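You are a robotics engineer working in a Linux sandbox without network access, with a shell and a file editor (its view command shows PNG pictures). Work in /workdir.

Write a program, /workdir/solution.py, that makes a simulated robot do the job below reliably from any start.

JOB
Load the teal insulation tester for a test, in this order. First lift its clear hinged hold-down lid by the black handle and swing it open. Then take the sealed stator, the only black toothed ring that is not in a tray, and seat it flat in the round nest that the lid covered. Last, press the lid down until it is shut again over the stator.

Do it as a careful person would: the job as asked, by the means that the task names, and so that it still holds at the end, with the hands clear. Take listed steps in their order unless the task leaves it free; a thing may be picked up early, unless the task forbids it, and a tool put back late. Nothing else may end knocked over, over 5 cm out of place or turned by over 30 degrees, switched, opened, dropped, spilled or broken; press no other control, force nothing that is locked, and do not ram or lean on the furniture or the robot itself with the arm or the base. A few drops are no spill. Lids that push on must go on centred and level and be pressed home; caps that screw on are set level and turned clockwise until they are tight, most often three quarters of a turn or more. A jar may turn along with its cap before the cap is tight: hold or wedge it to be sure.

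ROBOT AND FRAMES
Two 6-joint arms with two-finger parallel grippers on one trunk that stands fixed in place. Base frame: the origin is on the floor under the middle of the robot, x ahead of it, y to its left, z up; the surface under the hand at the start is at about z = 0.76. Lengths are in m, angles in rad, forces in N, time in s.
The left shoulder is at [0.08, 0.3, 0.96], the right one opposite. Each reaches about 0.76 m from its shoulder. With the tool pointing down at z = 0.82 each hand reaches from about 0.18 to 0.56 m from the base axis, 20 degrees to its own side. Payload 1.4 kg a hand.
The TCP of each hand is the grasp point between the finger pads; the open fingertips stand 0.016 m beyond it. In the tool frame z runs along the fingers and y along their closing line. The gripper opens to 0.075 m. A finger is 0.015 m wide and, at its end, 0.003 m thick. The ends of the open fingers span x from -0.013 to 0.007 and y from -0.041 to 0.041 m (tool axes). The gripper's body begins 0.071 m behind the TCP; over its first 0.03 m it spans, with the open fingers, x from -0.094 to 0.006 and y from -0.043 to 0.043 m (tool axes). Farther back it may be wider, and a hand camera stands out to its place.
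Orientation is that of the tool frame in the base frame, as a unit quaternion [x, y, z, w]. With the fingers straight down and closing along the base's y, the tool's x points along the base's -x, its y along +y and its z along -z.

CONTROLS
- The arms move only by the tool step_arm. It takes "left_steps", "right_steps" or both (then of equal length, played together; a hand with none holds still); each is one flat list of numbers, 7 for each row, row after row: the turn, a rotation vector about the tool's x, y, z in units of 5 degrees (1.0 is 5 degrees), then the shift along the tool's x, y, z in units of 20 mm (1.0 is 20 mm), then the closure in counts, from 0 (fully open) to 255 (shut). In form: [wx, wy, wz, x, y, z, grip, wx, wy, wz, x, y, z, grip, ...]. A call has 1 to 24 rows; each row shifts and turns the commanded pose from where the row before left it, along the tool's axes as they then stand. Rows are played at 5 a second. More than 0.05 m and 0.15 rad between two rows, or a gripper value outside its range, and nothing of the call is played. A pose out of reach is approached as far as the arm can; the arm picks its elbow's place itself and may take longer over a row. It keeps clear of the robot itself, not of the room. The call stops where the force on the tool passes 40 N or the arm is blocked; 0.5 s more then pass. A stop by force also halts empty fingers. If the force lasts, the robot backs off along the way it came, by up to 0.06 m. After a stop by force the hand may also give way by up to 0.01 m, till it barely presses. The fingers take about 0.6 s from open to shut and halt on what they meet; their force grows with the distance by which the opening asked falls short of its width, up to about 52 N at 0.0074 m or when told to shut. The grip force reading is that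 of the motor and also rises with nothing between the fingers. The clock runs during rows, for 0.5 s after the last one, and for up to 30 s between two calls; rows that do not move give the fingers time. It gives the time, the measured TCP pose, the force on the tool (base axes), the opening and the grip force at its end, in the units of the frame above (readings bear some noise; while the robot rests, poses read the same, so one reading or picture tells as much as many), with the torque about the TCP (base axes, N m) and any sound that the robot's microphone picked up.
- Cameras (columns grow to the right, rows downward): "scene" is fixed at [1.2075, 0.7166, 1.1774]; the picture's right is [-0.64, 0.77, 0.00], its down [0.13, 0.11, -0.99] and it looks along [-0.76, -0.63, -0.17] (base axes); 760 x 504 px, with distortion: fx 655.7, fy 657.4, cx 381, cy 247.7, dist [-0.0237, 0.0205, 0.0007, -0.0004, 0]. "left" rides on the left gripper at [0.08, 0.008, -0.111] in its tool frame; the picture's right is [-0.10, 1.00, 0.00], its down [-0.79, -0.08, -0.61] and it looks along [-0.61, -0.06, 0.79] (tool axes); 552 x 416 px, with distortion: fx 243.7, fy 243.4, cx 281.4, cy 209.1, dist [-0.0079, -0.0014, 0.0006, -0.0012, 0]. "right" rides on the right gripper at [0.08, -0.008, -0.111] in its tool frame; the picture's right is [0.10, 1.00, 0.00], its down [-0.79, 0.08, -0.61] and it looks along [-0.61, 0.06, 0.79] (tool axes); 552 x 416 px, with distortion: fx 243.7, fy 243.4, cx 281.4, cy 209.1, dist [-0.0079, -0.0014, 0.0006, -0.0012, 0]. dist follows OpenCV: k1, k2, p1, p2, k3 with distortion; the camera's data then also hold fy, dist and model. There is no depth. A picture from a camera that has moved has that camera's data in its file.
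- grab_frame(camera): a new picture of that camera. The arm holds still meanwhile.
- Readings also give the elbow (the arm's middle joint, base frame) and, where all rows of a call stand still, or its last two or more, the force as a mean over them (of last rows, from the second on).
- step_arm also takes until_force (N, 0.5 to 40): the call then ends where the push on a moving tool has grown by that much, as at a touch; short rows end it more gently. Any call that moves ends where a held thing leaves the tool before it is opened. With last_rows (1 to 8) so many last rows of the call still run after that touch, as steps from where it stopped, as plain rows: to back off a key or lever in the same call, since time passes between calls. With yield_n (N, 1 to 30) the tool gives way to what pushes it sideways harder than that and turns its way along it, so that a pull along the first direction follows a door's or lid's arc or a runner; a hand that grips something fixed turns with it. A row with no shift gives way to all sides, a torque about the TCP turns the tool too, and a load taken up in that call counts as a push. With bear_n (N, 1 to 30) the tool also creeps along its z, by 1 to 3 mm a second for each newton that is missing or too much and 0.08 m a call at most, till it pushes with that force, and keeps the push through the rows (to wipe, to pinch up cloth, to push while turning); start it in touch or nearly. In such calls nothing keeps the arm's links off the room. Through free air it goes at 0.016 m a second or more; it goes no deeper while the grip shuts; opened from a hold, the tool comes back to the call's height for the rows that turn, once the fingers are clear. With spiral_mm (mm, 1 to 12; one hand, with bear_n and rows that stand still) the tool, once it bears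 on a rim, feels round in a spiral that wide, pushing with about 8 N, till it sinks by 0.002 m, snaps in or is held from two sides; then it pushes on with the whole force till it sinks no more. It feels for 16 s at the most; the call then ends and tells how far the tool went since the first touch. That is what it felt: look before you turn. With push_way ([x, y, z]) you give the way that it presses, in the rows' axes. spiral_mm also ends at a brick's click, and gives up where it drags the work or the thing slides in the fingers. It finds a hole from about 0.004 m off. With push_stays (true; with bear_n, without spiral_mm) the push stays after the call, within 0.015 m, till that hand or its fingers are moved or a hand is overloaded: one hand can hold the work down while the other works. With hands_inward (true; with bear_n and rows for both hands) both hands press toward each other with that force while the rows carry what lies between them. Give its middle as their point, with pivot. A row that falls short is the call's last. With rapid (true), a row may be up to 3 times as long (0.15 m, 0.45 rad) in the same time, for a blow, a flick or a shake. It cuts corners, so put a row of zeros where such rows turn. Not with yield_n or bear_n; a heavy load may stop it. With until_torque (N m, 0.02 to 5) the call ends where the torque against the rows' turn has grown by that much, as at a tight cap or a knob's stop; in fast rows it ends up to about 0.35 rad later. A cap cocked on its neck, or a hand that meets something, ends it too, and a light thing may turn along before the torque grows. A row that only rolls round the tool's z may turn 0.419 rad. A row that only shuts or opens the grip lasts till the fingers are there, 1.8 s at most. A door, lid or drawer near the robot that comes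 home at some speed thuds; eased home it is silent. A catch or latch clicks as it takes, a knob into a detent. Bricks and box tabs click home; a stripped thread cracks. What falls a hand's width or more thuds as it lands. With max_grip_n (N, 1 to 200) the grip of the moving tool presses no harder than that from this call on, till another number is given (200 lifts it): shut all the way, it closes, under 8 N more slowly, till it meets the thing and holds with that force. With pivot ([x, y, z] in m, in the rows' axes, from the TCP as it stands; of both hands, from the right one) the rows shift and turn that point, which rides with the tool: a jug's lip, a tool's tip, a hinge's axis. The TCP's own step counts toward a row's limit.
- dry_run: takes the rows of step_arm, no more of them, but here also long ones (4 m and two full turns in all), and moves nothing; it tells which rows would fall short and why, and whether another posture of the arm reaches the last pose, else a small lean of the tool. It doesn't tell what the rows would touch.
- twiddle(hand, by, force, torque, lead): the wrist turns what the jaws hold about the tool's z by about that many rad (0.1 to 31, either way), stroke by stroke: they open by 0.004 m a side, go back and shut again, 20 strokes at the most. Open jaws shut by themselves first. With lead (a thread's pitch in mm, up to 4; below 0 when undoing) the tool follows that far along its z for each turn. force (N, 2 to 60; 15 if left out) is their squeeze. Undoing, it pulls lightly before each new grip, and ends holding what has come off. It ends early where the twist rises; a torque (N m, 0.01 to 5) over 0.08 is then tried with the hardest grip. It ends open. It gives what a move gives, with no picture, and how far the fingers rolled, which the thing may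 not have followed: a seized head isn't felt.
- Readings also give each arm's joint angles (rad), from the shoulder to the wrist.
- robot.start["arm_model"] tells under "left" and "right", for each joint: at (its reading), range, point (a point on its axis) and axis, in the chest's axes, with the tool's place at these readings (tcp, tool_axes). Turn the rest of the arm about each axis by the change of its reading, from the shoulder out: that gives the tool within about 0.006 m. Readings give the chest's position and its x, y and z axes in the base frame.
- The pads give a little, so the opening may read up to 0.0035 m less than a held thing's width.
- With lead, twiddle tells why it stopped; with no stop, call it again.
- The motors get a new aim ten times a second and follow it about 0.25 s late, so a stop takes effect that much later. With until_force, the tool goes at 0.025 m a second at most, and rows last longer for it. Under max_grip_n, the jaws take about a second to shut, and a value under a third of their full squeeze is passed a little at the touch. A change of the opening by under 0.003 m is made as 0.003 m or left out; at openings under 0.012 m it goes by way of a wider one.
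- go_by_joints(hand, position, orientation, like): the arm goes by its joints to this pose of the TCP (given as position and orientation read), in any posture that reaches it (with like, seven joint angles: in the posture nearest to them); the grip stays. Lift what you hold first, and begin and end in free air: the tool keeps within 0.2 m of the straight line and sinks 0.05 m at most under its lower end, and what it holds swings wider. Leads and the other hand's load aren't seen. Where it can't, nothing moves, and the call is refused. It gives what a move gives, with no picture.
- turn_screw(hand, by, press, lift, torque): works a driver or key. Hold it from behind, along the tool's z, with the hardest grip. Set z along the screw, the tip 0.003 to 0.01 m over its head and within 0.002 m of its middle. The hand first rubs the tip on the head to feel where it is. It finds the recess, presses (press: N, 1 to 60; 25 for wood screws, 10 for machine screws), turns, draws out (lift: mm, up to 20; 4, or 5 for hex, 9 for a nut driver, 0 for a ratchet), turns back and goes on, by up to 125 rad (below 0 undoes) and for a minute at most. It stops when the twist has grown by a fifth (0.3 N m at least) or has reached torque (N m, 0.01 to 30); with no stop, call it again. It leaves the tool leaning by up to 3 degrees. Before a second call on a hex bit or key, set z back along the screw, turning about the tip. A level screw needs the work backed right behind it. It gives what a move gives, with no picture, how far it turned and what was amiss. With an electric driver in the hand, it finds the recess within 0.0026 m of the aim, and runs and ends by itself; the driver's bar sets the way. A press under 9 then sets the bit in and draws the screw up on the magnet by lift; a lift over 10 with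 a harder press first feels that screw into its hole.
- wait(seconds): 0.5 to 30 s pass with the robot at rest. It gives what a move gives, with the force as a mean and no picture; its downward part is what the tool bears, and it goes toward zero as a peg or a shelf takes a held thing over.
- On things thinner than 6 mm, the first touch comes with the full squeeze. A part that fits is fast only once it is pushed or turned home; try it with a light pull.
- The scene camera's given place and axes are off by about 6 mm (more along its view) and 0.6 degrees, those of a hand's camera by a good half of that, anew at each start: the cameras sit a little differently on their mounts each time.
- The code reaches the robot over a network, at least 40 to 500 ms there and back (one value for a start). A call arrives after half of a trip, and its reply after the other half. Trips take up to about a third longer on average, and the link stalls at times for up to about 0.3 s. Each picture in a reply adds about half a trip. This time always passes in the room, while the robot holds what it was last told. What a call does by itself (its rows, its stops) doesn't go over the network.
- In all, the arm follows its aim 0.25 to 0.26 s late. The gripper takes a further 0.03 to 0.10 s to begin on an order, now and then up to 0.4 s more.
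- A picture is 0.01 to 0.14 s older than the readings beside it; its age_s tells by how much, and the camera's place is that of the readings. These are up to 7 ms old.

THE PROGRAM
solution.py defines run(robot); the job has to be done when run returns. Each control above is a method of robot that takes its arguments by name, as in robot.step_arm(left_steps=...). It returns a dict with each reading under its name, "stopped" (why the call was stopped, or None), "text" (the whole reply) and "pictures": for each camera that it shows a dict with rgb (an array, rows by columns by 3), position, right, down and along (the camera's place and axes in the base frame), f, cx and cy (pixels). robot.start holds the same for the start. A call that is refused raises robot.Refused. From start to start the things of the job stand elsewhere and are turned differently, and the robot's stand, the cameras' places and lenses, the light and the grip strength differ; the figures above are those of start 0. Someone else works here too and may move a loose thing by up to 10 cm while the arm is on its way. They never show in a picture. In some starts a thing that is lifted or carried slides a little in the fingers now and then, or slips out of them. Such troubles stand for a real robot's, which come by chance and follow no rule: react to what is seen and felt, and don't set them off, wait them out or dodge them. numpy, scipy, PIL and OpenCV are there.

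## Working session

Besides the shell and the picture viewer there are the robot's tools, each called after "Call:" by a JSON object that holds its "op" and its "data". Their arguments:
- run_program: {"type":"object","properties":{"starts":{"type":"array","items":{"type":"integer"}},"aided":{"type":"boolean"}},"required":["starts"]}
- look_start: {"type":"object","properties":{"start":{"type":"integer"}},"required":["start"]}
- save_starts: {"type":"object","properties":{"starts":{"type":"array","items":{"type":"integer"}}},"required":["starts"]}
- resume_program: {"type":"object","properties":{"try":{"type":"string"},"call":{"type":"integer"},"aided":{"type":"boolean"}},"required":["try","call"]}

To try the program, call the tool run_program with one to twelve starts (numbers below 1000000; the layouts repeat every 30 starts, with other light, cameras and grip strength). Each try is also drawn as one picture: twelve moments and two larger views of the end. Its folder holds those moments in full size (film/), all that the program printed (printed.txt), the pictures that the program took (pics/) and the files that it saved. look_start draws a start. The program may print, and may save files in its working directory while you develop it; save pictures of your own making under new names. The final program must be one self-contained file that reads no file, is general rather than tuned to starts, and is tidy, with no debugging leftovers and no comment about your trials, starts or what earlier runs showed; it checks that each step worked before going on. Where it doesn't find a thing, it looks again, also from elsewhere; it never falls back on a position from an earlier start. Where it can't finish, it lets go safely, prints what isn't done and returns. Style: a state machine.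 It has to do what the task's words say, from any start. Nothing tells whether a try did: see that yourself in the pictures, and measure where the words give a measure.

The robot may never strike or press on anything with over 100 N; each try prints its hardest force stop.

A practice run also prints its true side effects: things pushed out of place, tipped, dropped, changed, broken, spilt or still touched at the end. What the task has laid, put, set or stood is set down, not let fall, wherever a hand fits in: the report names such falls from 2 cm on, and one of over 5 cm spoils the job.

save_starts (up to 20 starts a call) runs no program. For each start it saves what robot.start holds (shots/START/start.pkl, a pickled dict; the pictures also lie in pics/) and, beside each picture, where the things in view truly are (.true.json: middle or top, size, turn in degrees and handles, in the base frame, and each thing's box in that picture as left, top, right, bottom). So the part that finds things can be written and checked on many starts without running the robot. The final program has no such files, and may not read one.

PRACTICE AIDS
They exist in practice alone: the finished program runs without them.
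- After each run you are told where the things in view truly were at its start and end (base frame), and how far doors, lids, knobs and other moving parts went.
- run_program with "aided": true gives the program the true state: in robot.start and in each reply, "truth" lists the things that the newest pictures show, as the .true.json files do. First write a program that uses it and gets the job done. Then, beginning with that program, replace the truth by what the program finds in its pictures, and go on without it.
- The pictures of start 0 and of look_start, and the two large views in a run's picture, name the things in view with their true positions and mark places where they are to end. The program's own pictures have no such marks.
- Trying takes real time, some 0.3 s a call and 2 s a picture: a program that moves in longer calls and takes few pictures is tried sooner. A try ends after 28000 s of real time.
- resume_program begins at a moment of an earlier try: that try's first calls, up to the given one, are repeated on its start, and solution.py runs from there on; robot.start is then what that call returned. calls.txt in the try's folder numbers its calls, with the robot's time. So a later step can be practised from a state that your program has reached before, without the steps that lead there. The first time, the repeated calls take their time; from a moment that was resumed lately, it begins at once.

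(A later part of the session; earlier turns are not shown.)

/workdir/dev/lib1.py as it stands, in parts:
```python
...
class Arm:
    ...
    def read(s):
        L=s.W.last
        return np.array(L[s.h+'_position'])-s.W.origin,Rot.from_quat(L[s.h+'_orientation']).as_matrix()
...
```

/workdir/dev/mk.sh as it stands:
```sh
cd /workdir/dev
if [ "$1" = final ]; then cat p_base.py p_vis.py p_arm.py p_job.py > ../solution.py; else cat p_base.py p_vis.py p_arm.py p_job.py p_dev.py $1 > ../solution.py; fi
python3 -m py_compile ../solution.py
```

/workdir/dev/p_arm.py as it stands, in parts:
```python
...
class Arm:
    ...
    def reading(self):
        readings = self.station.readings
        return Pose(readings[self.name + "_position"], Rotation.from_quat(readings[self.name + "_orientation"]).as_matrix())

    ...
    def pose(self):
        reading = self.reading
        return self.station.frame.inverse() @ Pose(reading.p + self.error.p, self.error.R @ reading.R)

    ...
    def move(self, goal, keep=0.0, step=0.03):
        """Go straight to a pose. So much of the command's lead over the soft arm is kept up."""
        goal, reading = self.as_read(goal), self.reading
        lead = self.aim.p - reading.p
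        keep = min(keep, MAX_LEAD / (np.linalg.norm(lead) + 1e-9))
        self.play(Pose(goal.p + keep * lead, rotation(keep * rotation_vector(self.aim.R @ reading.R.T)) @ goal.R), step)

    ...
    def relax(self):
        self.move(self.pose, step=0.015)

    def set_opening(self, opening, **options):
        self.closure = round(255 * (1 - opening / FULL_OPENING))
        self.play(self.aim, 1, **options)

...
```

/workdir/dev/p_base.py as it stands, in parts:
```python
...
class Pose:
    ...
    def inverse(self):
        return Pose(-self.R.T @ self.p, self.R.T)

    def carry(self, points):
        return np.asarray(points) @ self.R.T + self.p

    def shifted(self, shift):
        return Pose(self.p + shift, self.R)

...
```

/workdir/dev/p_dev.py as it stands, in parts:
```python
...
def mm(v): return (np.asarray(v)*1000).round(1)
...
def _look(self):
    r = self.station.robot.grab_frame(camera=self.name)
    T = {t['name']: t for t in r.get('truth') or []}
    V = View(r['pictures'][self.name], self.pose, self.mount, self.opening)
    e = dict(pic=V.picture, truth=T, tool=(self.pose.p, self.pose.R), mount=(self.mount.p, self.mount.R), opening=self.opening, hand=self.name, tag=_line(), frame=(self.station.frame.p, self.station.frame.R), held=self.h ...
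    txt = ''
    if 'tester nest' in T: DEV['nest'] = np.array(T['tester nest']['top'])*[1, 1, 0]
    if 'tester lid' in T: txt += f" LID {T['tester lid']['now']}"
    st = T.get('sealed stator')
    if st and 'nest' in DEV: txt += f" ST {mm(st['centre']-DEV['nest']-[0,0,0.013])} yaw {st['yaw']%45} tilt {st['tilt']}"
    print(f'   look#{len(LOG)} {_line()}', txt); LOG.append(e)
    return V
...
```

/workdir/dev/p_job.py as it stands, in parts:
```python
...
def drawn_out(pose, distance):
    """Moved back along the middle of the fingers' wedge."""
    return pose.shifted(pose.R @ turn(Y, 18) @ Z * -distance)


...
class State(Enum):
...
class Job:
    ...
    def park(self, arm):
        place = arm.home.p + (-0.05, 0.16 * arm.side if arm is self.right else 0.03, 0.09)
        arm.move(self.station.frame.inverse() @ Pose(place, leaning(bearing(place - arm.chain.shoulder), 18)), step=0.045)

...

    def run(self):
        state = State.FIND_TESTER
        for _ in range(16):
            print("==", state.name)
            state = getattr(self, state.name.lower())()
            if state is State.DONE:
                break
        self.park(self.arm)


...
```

Call:
{"op": "run_program", "data": {"starts": [17], "aided": true}}

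```text
start 17: the program ran to its end; ended at 70 s after 57 calls; force stops 0; side effects: none; picture: runs/008_start17/film.png
truly, at the start (base frame, m): tester lid middle [0.592, 0.015, 0.847], turned to -0.0 degrees (shut 0.0, open 95.0); sealed stator middle [0.376, -0.17, 0.773], turned -134.0 degrees; tester nest top [0.595, 0.015, 0.812], turned -90.0 degrees; rubber stamp middle [0.36, 0.34, 0.799], turned -86.0 degrees; pad of batch slips middle [0.375, 0.19, 0.764], turned -86.0 degrees; ink pad middle [0.535, 0.315, 0.768], turned -90.0 degrees; marker pen middle [0.52, 0.185, 0.769], turned -8.0 degrees; rag middle [0.38, -0.472, 0.769], its own corners [[0.3, -0.461, 0.761], [0.306, -0.547, 0.77], [0.468, -0.463, 0.766], [0.447, -0.409, 0.76]], 58% lying open; grooved block middle [0.36, -0.508, 0.765], turned -63.0 degrees; test button middle [0.56, -0.13, 0.814], slid to -0.0 (shut 0.0, open 0.004); drip pan middle [0.577, -0.44, 0.768], turned -88.0 degrees; nozzle cap middle [0.57, -0.5, 0.784], turned -90.0 degrees; tester power switch middle [0.608, -0.08, 0.822], turned to -0.0 degrees (shut 0.0, open 50.0); contact pad middle [0.595, 0.015, 0.837], slid to -0.0 (shut 0.0, open 0.003); sealant tube middle [0.428, -0.635, 0.77], turned 122.0 degrees; insulation tester cord middle [0.733, 0.22, 0.769]
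truly, at the end (base frame, m): tester lid middle [0.671, 0.015, 0.925], turned to 95.0 degrees (shut 0.0, open 95.0); sealed stator middle [0.38, -0.231, 0.773], turned -131.0 degrees; tester nest top [0.595, 0.015, 0.812], turned -90.0 degrees; test button middle [0.56, -0.13, 0.814], slid to -0.0 (shut 0.0, open 0.004); rag middle [0.38, -0.472, 0.769], its own corners [[0.3, -0.461, 0.761], [0.306, -0.547, 0.77], [0.468, -0.463, 0.766], [0.447, -0.409, 0.76]], 58% lying open; grooved block middle [0.36, -0.508, 0.765], turned -63.0 degrees; tester power switch middle [0.608, -0.08, 0.822], turned to -0.0 degrees (shut 0.0, open 50.0); sealant tube middle [0.428, -0.635, 0.77], turned 122.0 degrees; nozzle cap middle [0.57, -0.5, 0.784], turned -90.0 degrees; insulation tester middle [0.63, -0.04, 0.827], turned -90.0 degrees; drip pan middle [0.577, -0.44, 0.768], turned -88.0 degrees; contact pad middle [0.66, 0.015, 0.923], slid to -0.0 (shut 0.0, open 0.003); pad of batch slips middle [0.375, 0.19, 0.764], turned -86.0 degrees; marker pen middle [0.52, 0.185, 0.769], turned -8.0 degrees; bare stator middle [0.39, -0.804, 0.802], turned -90.0 degrees; bare stator middle [0.388, -0.806, 0.774], turned -109.0 degrees
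truly, parts that move: tester lid turns from 0 (shut) to 95 (open) degrees: -0 at the start, -0 to 95 on the way, 95 at the end; test button slides from 0 (shut) to 4 (open) mm: -0 at the start, -0 to -0 on the way, -0 at the end; tester power switch turns from 0 (shut) to 50 (open) degrees: -0 at the start, -0 to -0 on the way, -0 at the end; contact pad slides from 0 (shut) to 3 (open) mm: -0 at the start, -0 to -0 on the way, -0 at the end
-0.7  2.7] [-0.3 -0.4  0.1] lead [ 2.7  3.1 -5.2] w 0.0 5.2 
push_lid:752     l t57 k0.8 pos [ 43.8  30.6 948.1] err [-8.8  1.7 -1. ] [0.6 1.4 0.1] lead [10.9  0.8 -3.2] w 0.0 4.9 
push_lid:753     l t59 k0.0 pos [-53.5  29.6 936.9] err [ 0.6  0.7 -6.2] [ 0.5  0.7 -0. ] lead [-0.6 -0.7  6.2] w 0.0 5.2 
== CHECK_OPEN
inspect:678      l t61 k0.0 pos [-131.6   41.5  942.7] err [-1.6  1.5 -7.3] [0.6 0.5 0.3] lead [ 1.6 -1.5  7.3] w 0.0 5.2 
   look#5 inspect:679  LID 95.0 ST [-219. -185.  760.] yaw 1.0 tilt 0
      fit tester [56 19 50 29] [0.93 0.95 0.6  0.49] [  0.1   1.2 811.4] tilt 0.0 yaw 0.2
      sight True error [-8.3 -0.6  0.8] [ 1.3 -1.5 -0.1]
      lid 95.0
== FIND_STATOR
find_stator:758  opening 0.075 -> 0.0747 0.1 pos [-131.    41.2  943.6] 
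find_stator:760  l t64 k0.0 pos [-250.2  -65.8  961.7] err [-0.4  1.5  1.7] [-0.4 -0.5  0.7] lead [ 0.4 -1.5 -1.7] w 0.0747 0.1 
   look#6 find_stator:761  LID 95.0 ST [-219. -185.  760.] yaw 1.0 tilt 0
      fit tester [56 11 45 13] [0.93 0.92 0.83 0.76] [ -4.5   3.6 813.1] tilt 1.0 yaw 0.7
      sight True error [-6.2  0.7 -2.1] [ 0.5 -2.1 -0.8]
      fit stator [23  0  3] [0.3  0.   0.06] [ 151.8 -118.8  808.3] tilt 2.4 yaw 10.4
      fit stator [15  0 17] [0.19 0.   0.34] [ 208.2 -121.6  761.1] tilt 1.2 yaw 4.7
      fit stator [50 31 30] [0.69 0.97 0.83] [-218.4 -186.   757.7] tilt 1.6 yaw 1.1
      fit stator [5 0 3] [0.12 0.   0.1 ] [-481.3 -300.2  758. ] tilt 0.9 yaw 5.3
      fit stator [21  8 16] [0.41 0.25 0.38] [-263.3 -536.   760.7] tilt 0.9 yaw 30.2
== GRASP_STATOR
grasp_stator:808 opening 0.045 -> 0.0448 0.2 pos [-248.   -65.   958.7] 
grasp_stator:810 l t69 k0.0 pos [-223.4 -147.4  913.1] err [ 0.4 -0.1  5.9] [-0.5 -0.2 -0.2] lead [-0.4  0.1 -5.9] w 0.0448 0.0 
grasp_stator:811 l t70 k0.0 pos [-220.2 -152.3  845.4] err [ 0.7 -2.5  7.4] [-0.7 -0.2 -0.2] lead [-0.7  2.5 -7.4] w 0.0448 0.0 
   look#7 follow_stato:789  LID 95.0 ST [-215. -242.  760.] yaw 4.0 tilt 0
      fit stator [11 12  1] [0.15 0.38 0.02] [-230.4 -193.5  759. ] tilt 1.7 yaw 19.2
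Traceback (most recent call last):
  File "solution.py", line 954, in run
    try: Job(robot).run()
         ~~~~~~~~~~~~~~^^
  File "solution.py", line 904, in run
    state = getattr(self, state.name.lower())()
  File "solution.py", line 812, in grasp_stator
    self.follow_stator(arm, 0.02)
    ~~~~~~~~~~~~~~~~~~^^^^^^^^^^^
  File "solution.py", line 791, in follow_stator
    raise Hitch("the stator has moved")
<run_path>.Hitch: the stator has moved
```

```bash
cd /workdir/dev; head -70 ../runs/008_start17/printed.txt; wc -l p_*.py
```

```text
== FIND_TESTER
park:668         r t2 k0.0 pos [ 345.1 -460.1  969.8] err [-1.6 -0.4 -4.7] [ 0.4  0.9 -0.3] lead [1.6 0.4 4.7] w 0.075 0.1 
find_tester:694  l t3 k0.0 pos [371.3 280.2 969.1] err [ 1.3  0.2 -0.9] [ 0.1  0.4 -0.3] lead [-1.3 -0.2  0.9] w 0.075 0.0 
find_tester:696  l t5 k0.0 pos [368.  121.4 980.1] err [-2.   1.4  0.1] [-0.2  0.3  0.1] lead [ 2.  -1.4 -0.1] w 0.075 0.0 
   look#0 find_tester:697  LID -0.0 ST [-219. -185.  760.] yaw 1.0 tilt 0
find_tester:696  l t7 k0.0 pos [360.7   0.9 981.3] err [0.7 0.9 1.3] [-0.3 -0.2  0.6] lead [-0.7 -0.9 -1.3] w 0.075 0.0 
   look#1 find_tester:697  LID -0.0 ST [-219. -185.  760.] yaw 1.0 tilt 0
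      fit tester [34 19 80 75] [0.57 0.95 0.89 0.88] [588.9  15.5 804.4] tilt 2.2 yaw 0.5
      fit tester [34 17 77 75] [0.57 0.85 0.86 0.88] [588.9  15.5 804.4] tilt 2.2 yaw 0.5
== CHECK_OPEN
inspect:678      l t9 k0.0 pos [-130.1   39.2  951.7] err [-0.1 -0.8  1.7] [-0.1  0.2 -0.3] lead [ 0.1  0.8 -1.7] w 0.075 0.1 
   look#2 inspect:679  LID -0.0 ST [-219. -185.  760.] yaw 1.0 tilt 0
      fit tester [29 20 60 23] [0.48 1.   0.75 0.47] [  4.3  -1.2 811.4] tilt 0.6 yaw 359.8
      sight True error [-9.6 -0.9  1.2] [ 1.3 -1.5 -0.3]
      lid 0.0
== LIFT_LID
take_handle:713  opening 0.032 -> 0.0319 0.1 pos [-133.3   39.8  952.9] 
take_handle:714  l t14 k0.0 pos [-90.8   6.4 922.8] err [0.7 0.5 5.5] [-0.2 -0.5 -0.3] lead [-0.7 -0.5 -5.5] w 0.0319 0.1 
take_handle:715  l t15 k0.0 pos [-75.6   0.8 903.2] err [-4.6  1.4 -1.3] [ 0.2  0.5 -0.1] lead [ 4.6 -1.4  1.3] w 0.0319 0.0 
   look#3 take_handle:716  LID -0.0 ST [-219. -185.  760.] yaw 1.0 tilt 0
      fit tester [27  0 23 53] [0.54 0.   0.62 0.85] [  2.1   0.4 812.2] tilt 0.4 yaw 359.5
      sight True error [-11.   -2.2   1.6] [ 1.5 -1.1  0.2]
take_handle:717  l t16 k1 pos [-57.1  -5.  899.5] err [ 1.6 -0.5  2.6] [-0.2 -0.1  0.4] lead [ 2.9 -0.9 -1.3] w 0.0319 0.1 
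take_handle:717  l t17 k1 pos [-56.4  -5.7 900.6] err [ 2.3 -1.2  3.7] [-0.5 -0.5  0.4] lead [ 0.6  0.3 -5.1] w 0.0319 0.1 
take_handle:717  l t18 k1 pos [-56.9  -5.7 899. ] err [ 1.8 -1.2  2.1] [-0.  -0.4 -0.4] lead [-1.3  1.5 -7.2] w 0.0319 0.0 
take_handle:717  l t19 k1 pos [-58.1  -4.5 897. ] err [0.6 0.  0.1] [ 0.1 -0.2 -0.3] lead [-1.9  1.4 -7.4] w 0.0319 0.0 
take_handle:718  l t20 k1 pos [-37.2 -11.2 880.6] err [-3.   1.1 -0.9] [0.  0.1 0.1] lead [ 1.1  0.3 -6.5] w 0.0319 0.1 
take_handle:719  l t21 k1 pos [-34.6 -11.6 879.4] err [-0.4  0.7 -2.1] [-0.   0.3  0.1] lead [ 1.5 -0.3 -4.4] w 0.0319 0.0 
take_handle:719  l t22 k1 pos [-33.9 -12.5 881. ] err [ 0.3 -0.2 -0.5] [0.1 0.1 0.1] lead [ 1.3 -0.1 -3.9] w 0.0319 0.0 
take_handle:720  opening 0 -> 0.0099 20.1 pos [-34.2 -12.3 880.3] 
lift_lid:740     l t25 k0.9 pos [-33.8 -11.9 880.6] err [ -3.5   0.4 -11.8] [ 1.   1.  -0.4] lead [ 4.9 -0.7  9. ] w 0.0097 19.1 
lift_lid:740     l t26 k0.9 pos [-31.5 -11.7 889.7] err [ -6.2   0.6 -13.2] [ 1.1  1.4 -0.1] lead [10.6 -1.2 21.3] w 0.0097 18.6 
lift_lid:740     l t27 k0.9 pos [-25.7 -11.1 903. ] err [-6.5  1.2 -9.8] [ 0.8  1.9 -0.2] lead [16.  -2.3 28.9] w 0.0097 19.3 
lift_lid:740     l t28 k0.9 pos [-17.5 -10.8 916.4] err [-5.4  1.5 -5.6] [ 0.8  2.  -0.1] lead [19.8 -3.5 31.7] w 0.0097 19.1 
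lift_lid:740     l t30 k0.9 pos [ -6.2 -10.8 928.3] err [-2.1  1.5 -2.2] [ 0.2  0.8 -0.2] lead [20.  -4.7 30.6] w 0.0093 11.1 
lift_lid:740     l t31 k0.9 pos [  3.9 -10.5 938.4] err [-0.9  1.8  0.4] [0.3 0.  0. ] lead [18.9 -6.  27.2] w 0.0095 12.2 
lift_lid:740     l t32 k0.9 pos [ 14.5 -10.5 946.6] err [0.1 1.8 2. ] [ 0.4 -0.   0.2] lead [16.9 -7.2 22.4] w 0.0095 12.1 
lift_lid:740     l t33 k0.9 pos [ 20.5 -11.  949.3] err [-4.2  1.3 -0.8] [0.2 1.  0.1] lead [19.5 -7.7 21. ] w 0.0095 11.8 
lift_lid:740     l t34 k0.9 pos [ 38.  -12.8 956.1] err [ 2.4 -0.5  1.5] [-0.3 -0.2 -0.1] lead [15.1 -6.4 17.4] w 0.0095 11.2 
lift_lid:740     l t35 k0.9 pos [ 44.3 -13.1 957.6] err [-2.5 -0.8 -0.3] [ 0.3  1.  -0.4] lead [16.1 -5.  16. ] w 0.0093 11.0 
lift_lid:740     l t36 k0.9 pos [ 44.8 -11.7 957.1] err [-2.   0.6 -0.8] [ 0.3  0.7 -0.3] lead [16.6 -5.1 15.3] w 0.0093 10.0 
leave_handle:729 l t37 k0.0 pos [ 43.7 -11.4 956.9] err [-1.1  0.3 -0.2] [ 0.2 -0.2 -0.2] lead [ 1.1 -0.3  0.2] w 0.0093 10.7 
leave_handle:730 opening 0.02 -> 0.0203 0.6 pos [ 44.  -11.9 958.4] 
leave_handle:731 l t40 k0.0 pos [   3.6    6.5 1004. ] err [ 2.5 -0.  -6.5] [0.1 0.1 0.1] lead [-2.5  0.   6.5] w 0.0203 0.1 
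== CHECK_OPEN
inspect:678      l t44 k0.0 pos [-129.6   39.5  945.5] err [ 0.4 -0.5 -4.5] [-0.2  0.6  0.4] lead [-0.4  0.5  4.5] w 0.0203 0.0 
   look#4 inspect:679  LID 55.8 ST [-219. -185.  760.] yaw 1.0 tilt 0
      fit tester [53 18 53 31] [0.88 0.9  0.66 0.54] [ -3.5  -1.7 812.4] tilt 0.4 yaw 0.1
      sight True error [-8.3  0.2  0.2] [ 1.3 -1.5  0.1]
      lid 56.0
== PUSH_LID
push_lid:747     opening 0 -> 0.0 5.2 pos [-126.8   42.3  944. ] 
push_lid:749     l t47 k0.0 pos [-82.4  28.3 911.2] err [ 2.  -0.6  5.3] [-0.8 -0.2  0.3] lead [-2.   0.6 -5.3] w 0.0 5.6 
push_lid:750     l t48 k1 pos [-75.5  29.6 898.6] err [-6.1  0.7 -7.3] [ 0.7  0.5 -0.2] lead [ 4.1 -0.1  1.9] w 0.0 5.1 
push_lid:750     l t49 k1 pos [-67.8  28.5 908.6] err [ 1.6 -0.4  2.7] [-0.2 -0.5  0.1] lead [ 2.4  0.3 -0.8] w 0.0 5.2 
push_lid:752     l t50 k0.8 pos [-30.2  28.3 909.4] err [-0.8 -0.6  3.5] [-0.4 -0.7  0.3] lead [ 2.7  0.8 -4.2] w 0.0 5.0 
push_lid:752     l t52 k0.8 pos [-20.5  27.5 915.7] err [-2.2 -1.4 -1.4] [-0.1  0.6 -0.5] lead [ 4.4  2.  -2. ] w 0.0 5.0 
push_lid:752     l t53 k0.8 pos [ -7.6  27.8 926.6] err [-1.7 -1.1 -0.2] [0.2 0.2 0. ] lead [ 5.2  2.7 -1.4] w 0.0 5.4 
push_lid:752     l t54 k0.8 pos [  6.1  28.2 935.4] err [-1.5 -0.7  0.4] [-0.   0.1 -0. ] lead [ 5.6  2.8 -1.4] w 0.0 5.2 
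push_lid:752     l t55 k0.8 pos [ 21.8  28.1 943.5] err [-0.2 -0.8  2. ] [-0.1 -0.1  0.1] lead [ 4.6  3.1 -3.1] w 0.0 5.1 
push_lid:752     l t56 k0.8 pos [ 38.   28.2 948.9] err [ 1.  -0.7  2.7] [-0.3 -0.4  0.1] lead [ 2.7  3.1 -5.2] w 0.0 5.2 
push_lid:752     l t57 k0.8 pos [ 43.8  30.6 948.1] err [-8.8  1.7 -1. ] [0.6 1.4 0.1] lead [10.9  0.8 -3.2] w 0.0 4.9 
push_lid:753     l t59 k0.0 pos [-53.5  29.6 936.9] err [ 0.6  0.7 -6.2] [ 0.5  0.7 -0. ] lead [-0.6 -0.7  6.2] w 0.0 5.2 
== CHECK_OPEN
inspect:678      l t61 k0.0 pos [-131.6   41.5  942.7] err [-1.6  1.5 -7.3] [0.6 0.5 0.3] lead [ 1.6 -1.5  7.3] w 0.0 5.2 
   look#5 inspect:679  LID 95.0 ST [-219. -185.  760.] yaw 1.0 tilt 0
      fit tester [56 19 50 29] [0.93 0.95 0.6  0.49] [  0.1   1.2 811.4] tilt 0.0 yaw 0.2
      sight True error [-8.3 -0.6  0.8] [ 1.3 -1.5 -0.1]
      lid 95.0
== FIND_STATOR
  107 p_arm.py
  135 p_base.py
   45 p_dev.py
  343 p_job.py
  326 p_vis.py
  956 total
```

View /workdir/runs/008_start17/film.png

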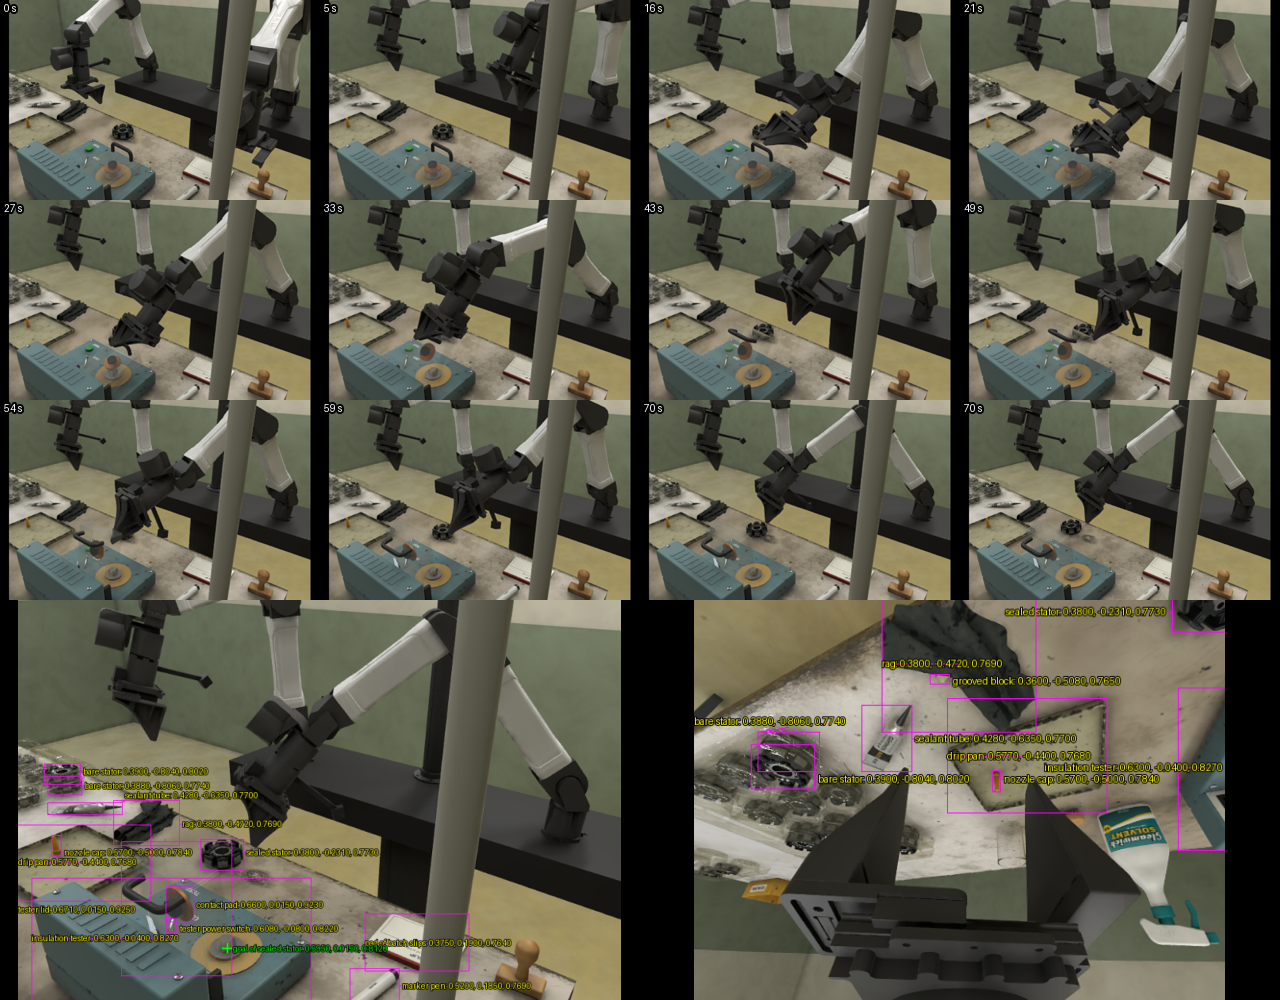

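```bash
cd /workdir/dev; python3 - <<'E'
s=open('p_job.py').read()
a=s.index("    def run(self):\n        state")
s=s[:a]+'''    def withdraw(self):
        arm = self.arm
        arm.relax()
        arm.held = None
        arm.set_opening(max(arm.opening + 0.012, 0.02) if arm.closure == 255 else arm.opening)
        arm.move(drawn_out(arm.pose, 0.05), step=0.015)
        arm.move(arm.pose.shifted(max(0.93 - arm.pose.p[2], 0) * Z))

    def run(self):
        state = State.FIND_TESTER
        retry = {State.LIFT_LID: State.CHECK_OPEN, State.PUSH_LID: State.CHECK_OPEN, State.GRASP_STATOR: State.FIND_STATOR,
                 State.SEAT_STATOR: State.CHECK_SEAT, State.DRAW_LID: State.CHECK_SHUT, State.PRESS_LID: State.CHECK_SHUT}
        for _ in range(20):
            print("==", state.name)
            try:
                state = getattr(self, state.name.lower())()
            except Hitch as hitch:
                print("HITCH", hitch)
                self.withdraw()
                state = retry.get(state, state)
            if state is State.DONE:
                break
        self.park(self.arm)


def run(robot):
    Job(robot).run()
'''
open('p_job.py','w').write(s)
s=open('p_dev.py').read()
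s=s.replace("    txt = ''\n","""    P=r['pictures'][self.name]; P0=self.station.robot.start['pictures'][self.name]
    txt = ' creep '+str(mm(np.array(P['position'])-self.reading.carry(self.home.inverse().carry(P0['position']))))
""")
open('p_dev.py','w').write(s)
E
sh mk.sh
```

```text
(no output)
```

Call:
{"op": "run_program", "data": {"starts": [17], "aided": true}}

```text
start 17: the program ran to its end; ended at 187 s after 164 calls; force stops 1, the hardest at 40 N; side effects: none; picture: runs/009_start17/film.png
truly, at the start (base frame, m): tester lid middle [0.592, 0.015, 0.847], turned to -0.0 degrees (shut 0.0, open 95.0); sealed stator middle [0.376, -0.17, 0.773], turned -134.0 degrees; tester nest top [0.595, 0.015, 0.812], turned -90.0 degrees; rubber stamp middle [0.36, 0.34, 0.799], turned -86.0 degrees; pad of batch slips middle [0.375, 0.19, 0.764], turned -86.0 degrees; ink pad middle [0.535, 0.315, 0.768], turned -90.0 degrees; marker pen middle [0.52, 0.185, 0.769], turned -8.0 degrees; rag middle [0.38, -0.472, 0.769], its own corners [[0.3, -0.461, 0.761], [0.306, -0.547, 0.77], [0.468, -0.463, 0.766], [0.447, -0.409, 0.76]], 58% lying open; grooved block middle [0.36, -0.508, 0.765], turned -63.0 degrees; test button middle [0.56, -0.13, 0.814], slid to -0.0 (shut 0.0, open 0.004); drip pan middle [0.577, -0.44, 0.768], turned -88.0 degrees; nozzle cap middle [0.57, -0.5, 0.784], turned -90.0 degrees; tester power switch middle [0.608, -0.08, 0.822], turned to -0.0 degrees (shut 0.0, open 50.0); contact pad middle [0.595, 0.015, 0.837], slid to -0.0 (shut 0.0, open 0.003); sealant tube middle [0.428, -0.635, 0.77], turned 122.0 degrees; insulation tester cord middle [0.733, 0.22, 0.769]
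truly, at the end (base frame, m): tester lid middle [0.586, 0.017, 0.847], turned to -0.0 degrees (shut 0.0, open 95.0); sealed stator middle [0.591, 0.018, 0.825], turned -91.0 degrees; tester nest top [0.589, 0.017, 0.812], turned -90.0 degrees; rubber stamp middle [0.36, 0.34, 0.799], turned -86.0 degrees; rag middle [0.38, -0.472, 0.769], its own corners [[0.3, -0.461, 0.761], [0.306, -0.547, 0.77], [0.468, -0.463, 0.766], [0.447, -0.409, 0.76]], 58% lying open; grooved block middle [0.36, -0.508, 0.765], turned -63.0 degrees; pad of batch slips middle [0.375, 0.19, 0.764], turned -86.0 degrees; sealant tube middle [0.428, -0.635, 0.77], turned 122.0 degrees; nozzle cap middle [0.57, -0.5, 0.784], turned -90.0 degrees; marker pen middle [0.52, 0.185, 0.769], turned -8.0 degrees; drip pan middle [0.577, -0.44, 0.768], turned -88.0 degrees; bare stator middle [0.39, -0.804, 0.802], turned -90.0 degrees; bare stator middle [0.388, -0.806, 0.774], turned -109.0 degrees; contact pad middle [0.589, 0.017, 0.838], slid to 0.001 (shut 0.0, open 0.003); test button middle [0.555, -0.128, 0.814], slid to -0.0 (shut 0.0, open 0.004); bare stator middle [0.498, -0.806, 0.774], turned -58.0 degrees
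truly, parts that move: tester lid turns from 0 (shut) to 95 (open) degrees: -0 at the start, -0 to 95 on the way, -0 at the end; test button slides from 0 (shut) to 4 (open) mm: -0 at the start, -0 to -0 on the way, -0 at the end; tester power switch turns from 0 (shut) to 50 (open) degrees: -0 at the start, -0 to -0 on the way, -0 at the end; contact pad slides from 0 (shut) to 3 (open) mm: -0 at the start, -0 to 1 on the way, 1 at the end; solvent spray trigger turns from 0 (shut) to 20 (open) degrees: -0 at the start, -0 to -0 on the way, -0 at the end
1 0.  0.1] lead [ 1.9 -2.2 -2.3] w 0.0319 0.0 
take_handle:720  opening 0 -> 0.0097 19.8 pos [ 25.1 -12.9 949.9] 
press_lid:892    l t165 k0.9 pos [ 20.1 -14.  947.7] err [ 4.5 -1.8  2.4] [ 0.2 -1.6 -0.6] lead [-3.1  0.3 -3.6] w 0.0097 20.4 
press_lid:892    l t166 k0.9 pos [ 10.3 -13.1 940.6] err [ 3.4 -0.9  1. ] [ 0.7 -0.8 -0.5] lead [-6.2  1.2 -4.3] w 0.0097 19.6 
press_lid:892    l t167 k0.9 pos [ -1.4 -11.7 929.3] err [-0.2  0.5 -3.8] [ 0.5  0.3 -0.1] lead [-5.3  0.5 -0.1] w 0.0095 19.1 
press_lid:892    l t168 k0.9 pos [ -8.7 -11.8 921.6] err [-0.1  0.4 -4.3] [0.6 0.  0.1] lead [-4.7  0.   4.2] w 0.0097 19.5 
press_lid:892    l t169 k0.9 pos [-14.4 -12.  914.1] err [ 0.9  0.2 -3.9] [0.4 0.2 0.3] lead [-5.2 -0.2  7.7] w 0.0097 19.4 
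press_lid:892    l t171 k0.9 pos [-18.9 -12.7 908.3] err [ 2.5 -0.5 -1.3] [ 0.2 -1.1  0. ] lead [-7.1  0.3  8.2] w 0.0097 20.6 
press_lid:892    l t172 k0.9 pos [-24.3 -13.8 899.3] err [ 2.2 -1.6 -1.3] [-0.  -0.1  0.1] lead [-8.6  1.8  8.7] w 0.0099 21.1 
press_lid:892    l t173 k0.9 pos [-27.4 -14.5 894. ] err [ 3.4 -2.3  2.8] [-0.7 -0.6 -0.6] lead [-11.1   3.9   5.1] w 0.0101 21.4 
press_lid:892    l t174 k0.9 pos [-36.  -12.4 885.4] err [-1.9 -0.2  3.9] [-0.1  0.4 -0.1] lead [-8.1  3.7  0.7] w 0.0099 21.5 
press_lid:895    l t175 k0.9 pos [-35.4 -12.2 884. ] err [-1.3  0.  10.5] [ 0.  -0.1 -0.3] lead [-6.1  3.3 -9.9] w 0.0099 20.0 
press_lid:895    l t176 k0.9 pos [-36.5 -11.4 878.5] err [-2.4  0.8  5. ] [ 0.3 -0.4  0. ] lead [ -3.1   2.1 -13.9] w 0.0099 21.0 
press_lid:895    l t178 k0.9 pos [-36.3 -11.5 878.2] err [-2.2  0.7  4.7] [ 0.1 -0.3  0. ] lead [ -0.6   1.2 -17.2] w 0.0099 21.2 
leave_handle:729 l t178 k0.0 pos [-36.5 -12.  879.3] err [-0.2 -0.5  1.1] [ 0.2 -0.3 -0.2] lead [ 0.2  0.5 -1.1] w 0.0097 20.0 
leave_handle:730 opening 0.02 -> 0.0198 0.0 pos [-36.4 -11.7 879.1] 
leave_handle:731 l t181 k0.0 pos [-91.3   5.2 912.7] err [ 2.7 -1.3 -1.8] [ 0.1 -0.3 -0.3] lead [-2.7  1.3  1.8] w 0.0198 0.0 
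== CHECK_SHUT
inspect:678      l t185 k0.0 pos [-130.    40.6  951.8] err [-0.   0.6  1.8] [-0.7 -0.3  0.3] lead [ 0.  -0.6 -1.8] w 0.0198 0.1 
   look#27 inspect:679  creep [ 0.6 -0.3 -0.3] LID -0.0 ST [  2.   1. 812.] yaw 44.0 tilt 0
      fit tester [17 18 54 29] [0.28 0.9  0.72 0.48] [ -7.3  -3.9 809.8] tilt 0.9 yaw 358.8
      sight True error [-2.9 -1.   1.5] [ 1.1 -1.5 -0.1]
      lid 0.0
park:668         l t187 k0.0 pos [-241.6  312.8  973.4] err [-0.2 -0.2 -1.9] [0.4 0.4 0.2] lead [0.2 0.2 1.9] w 0.0198 0.1
```

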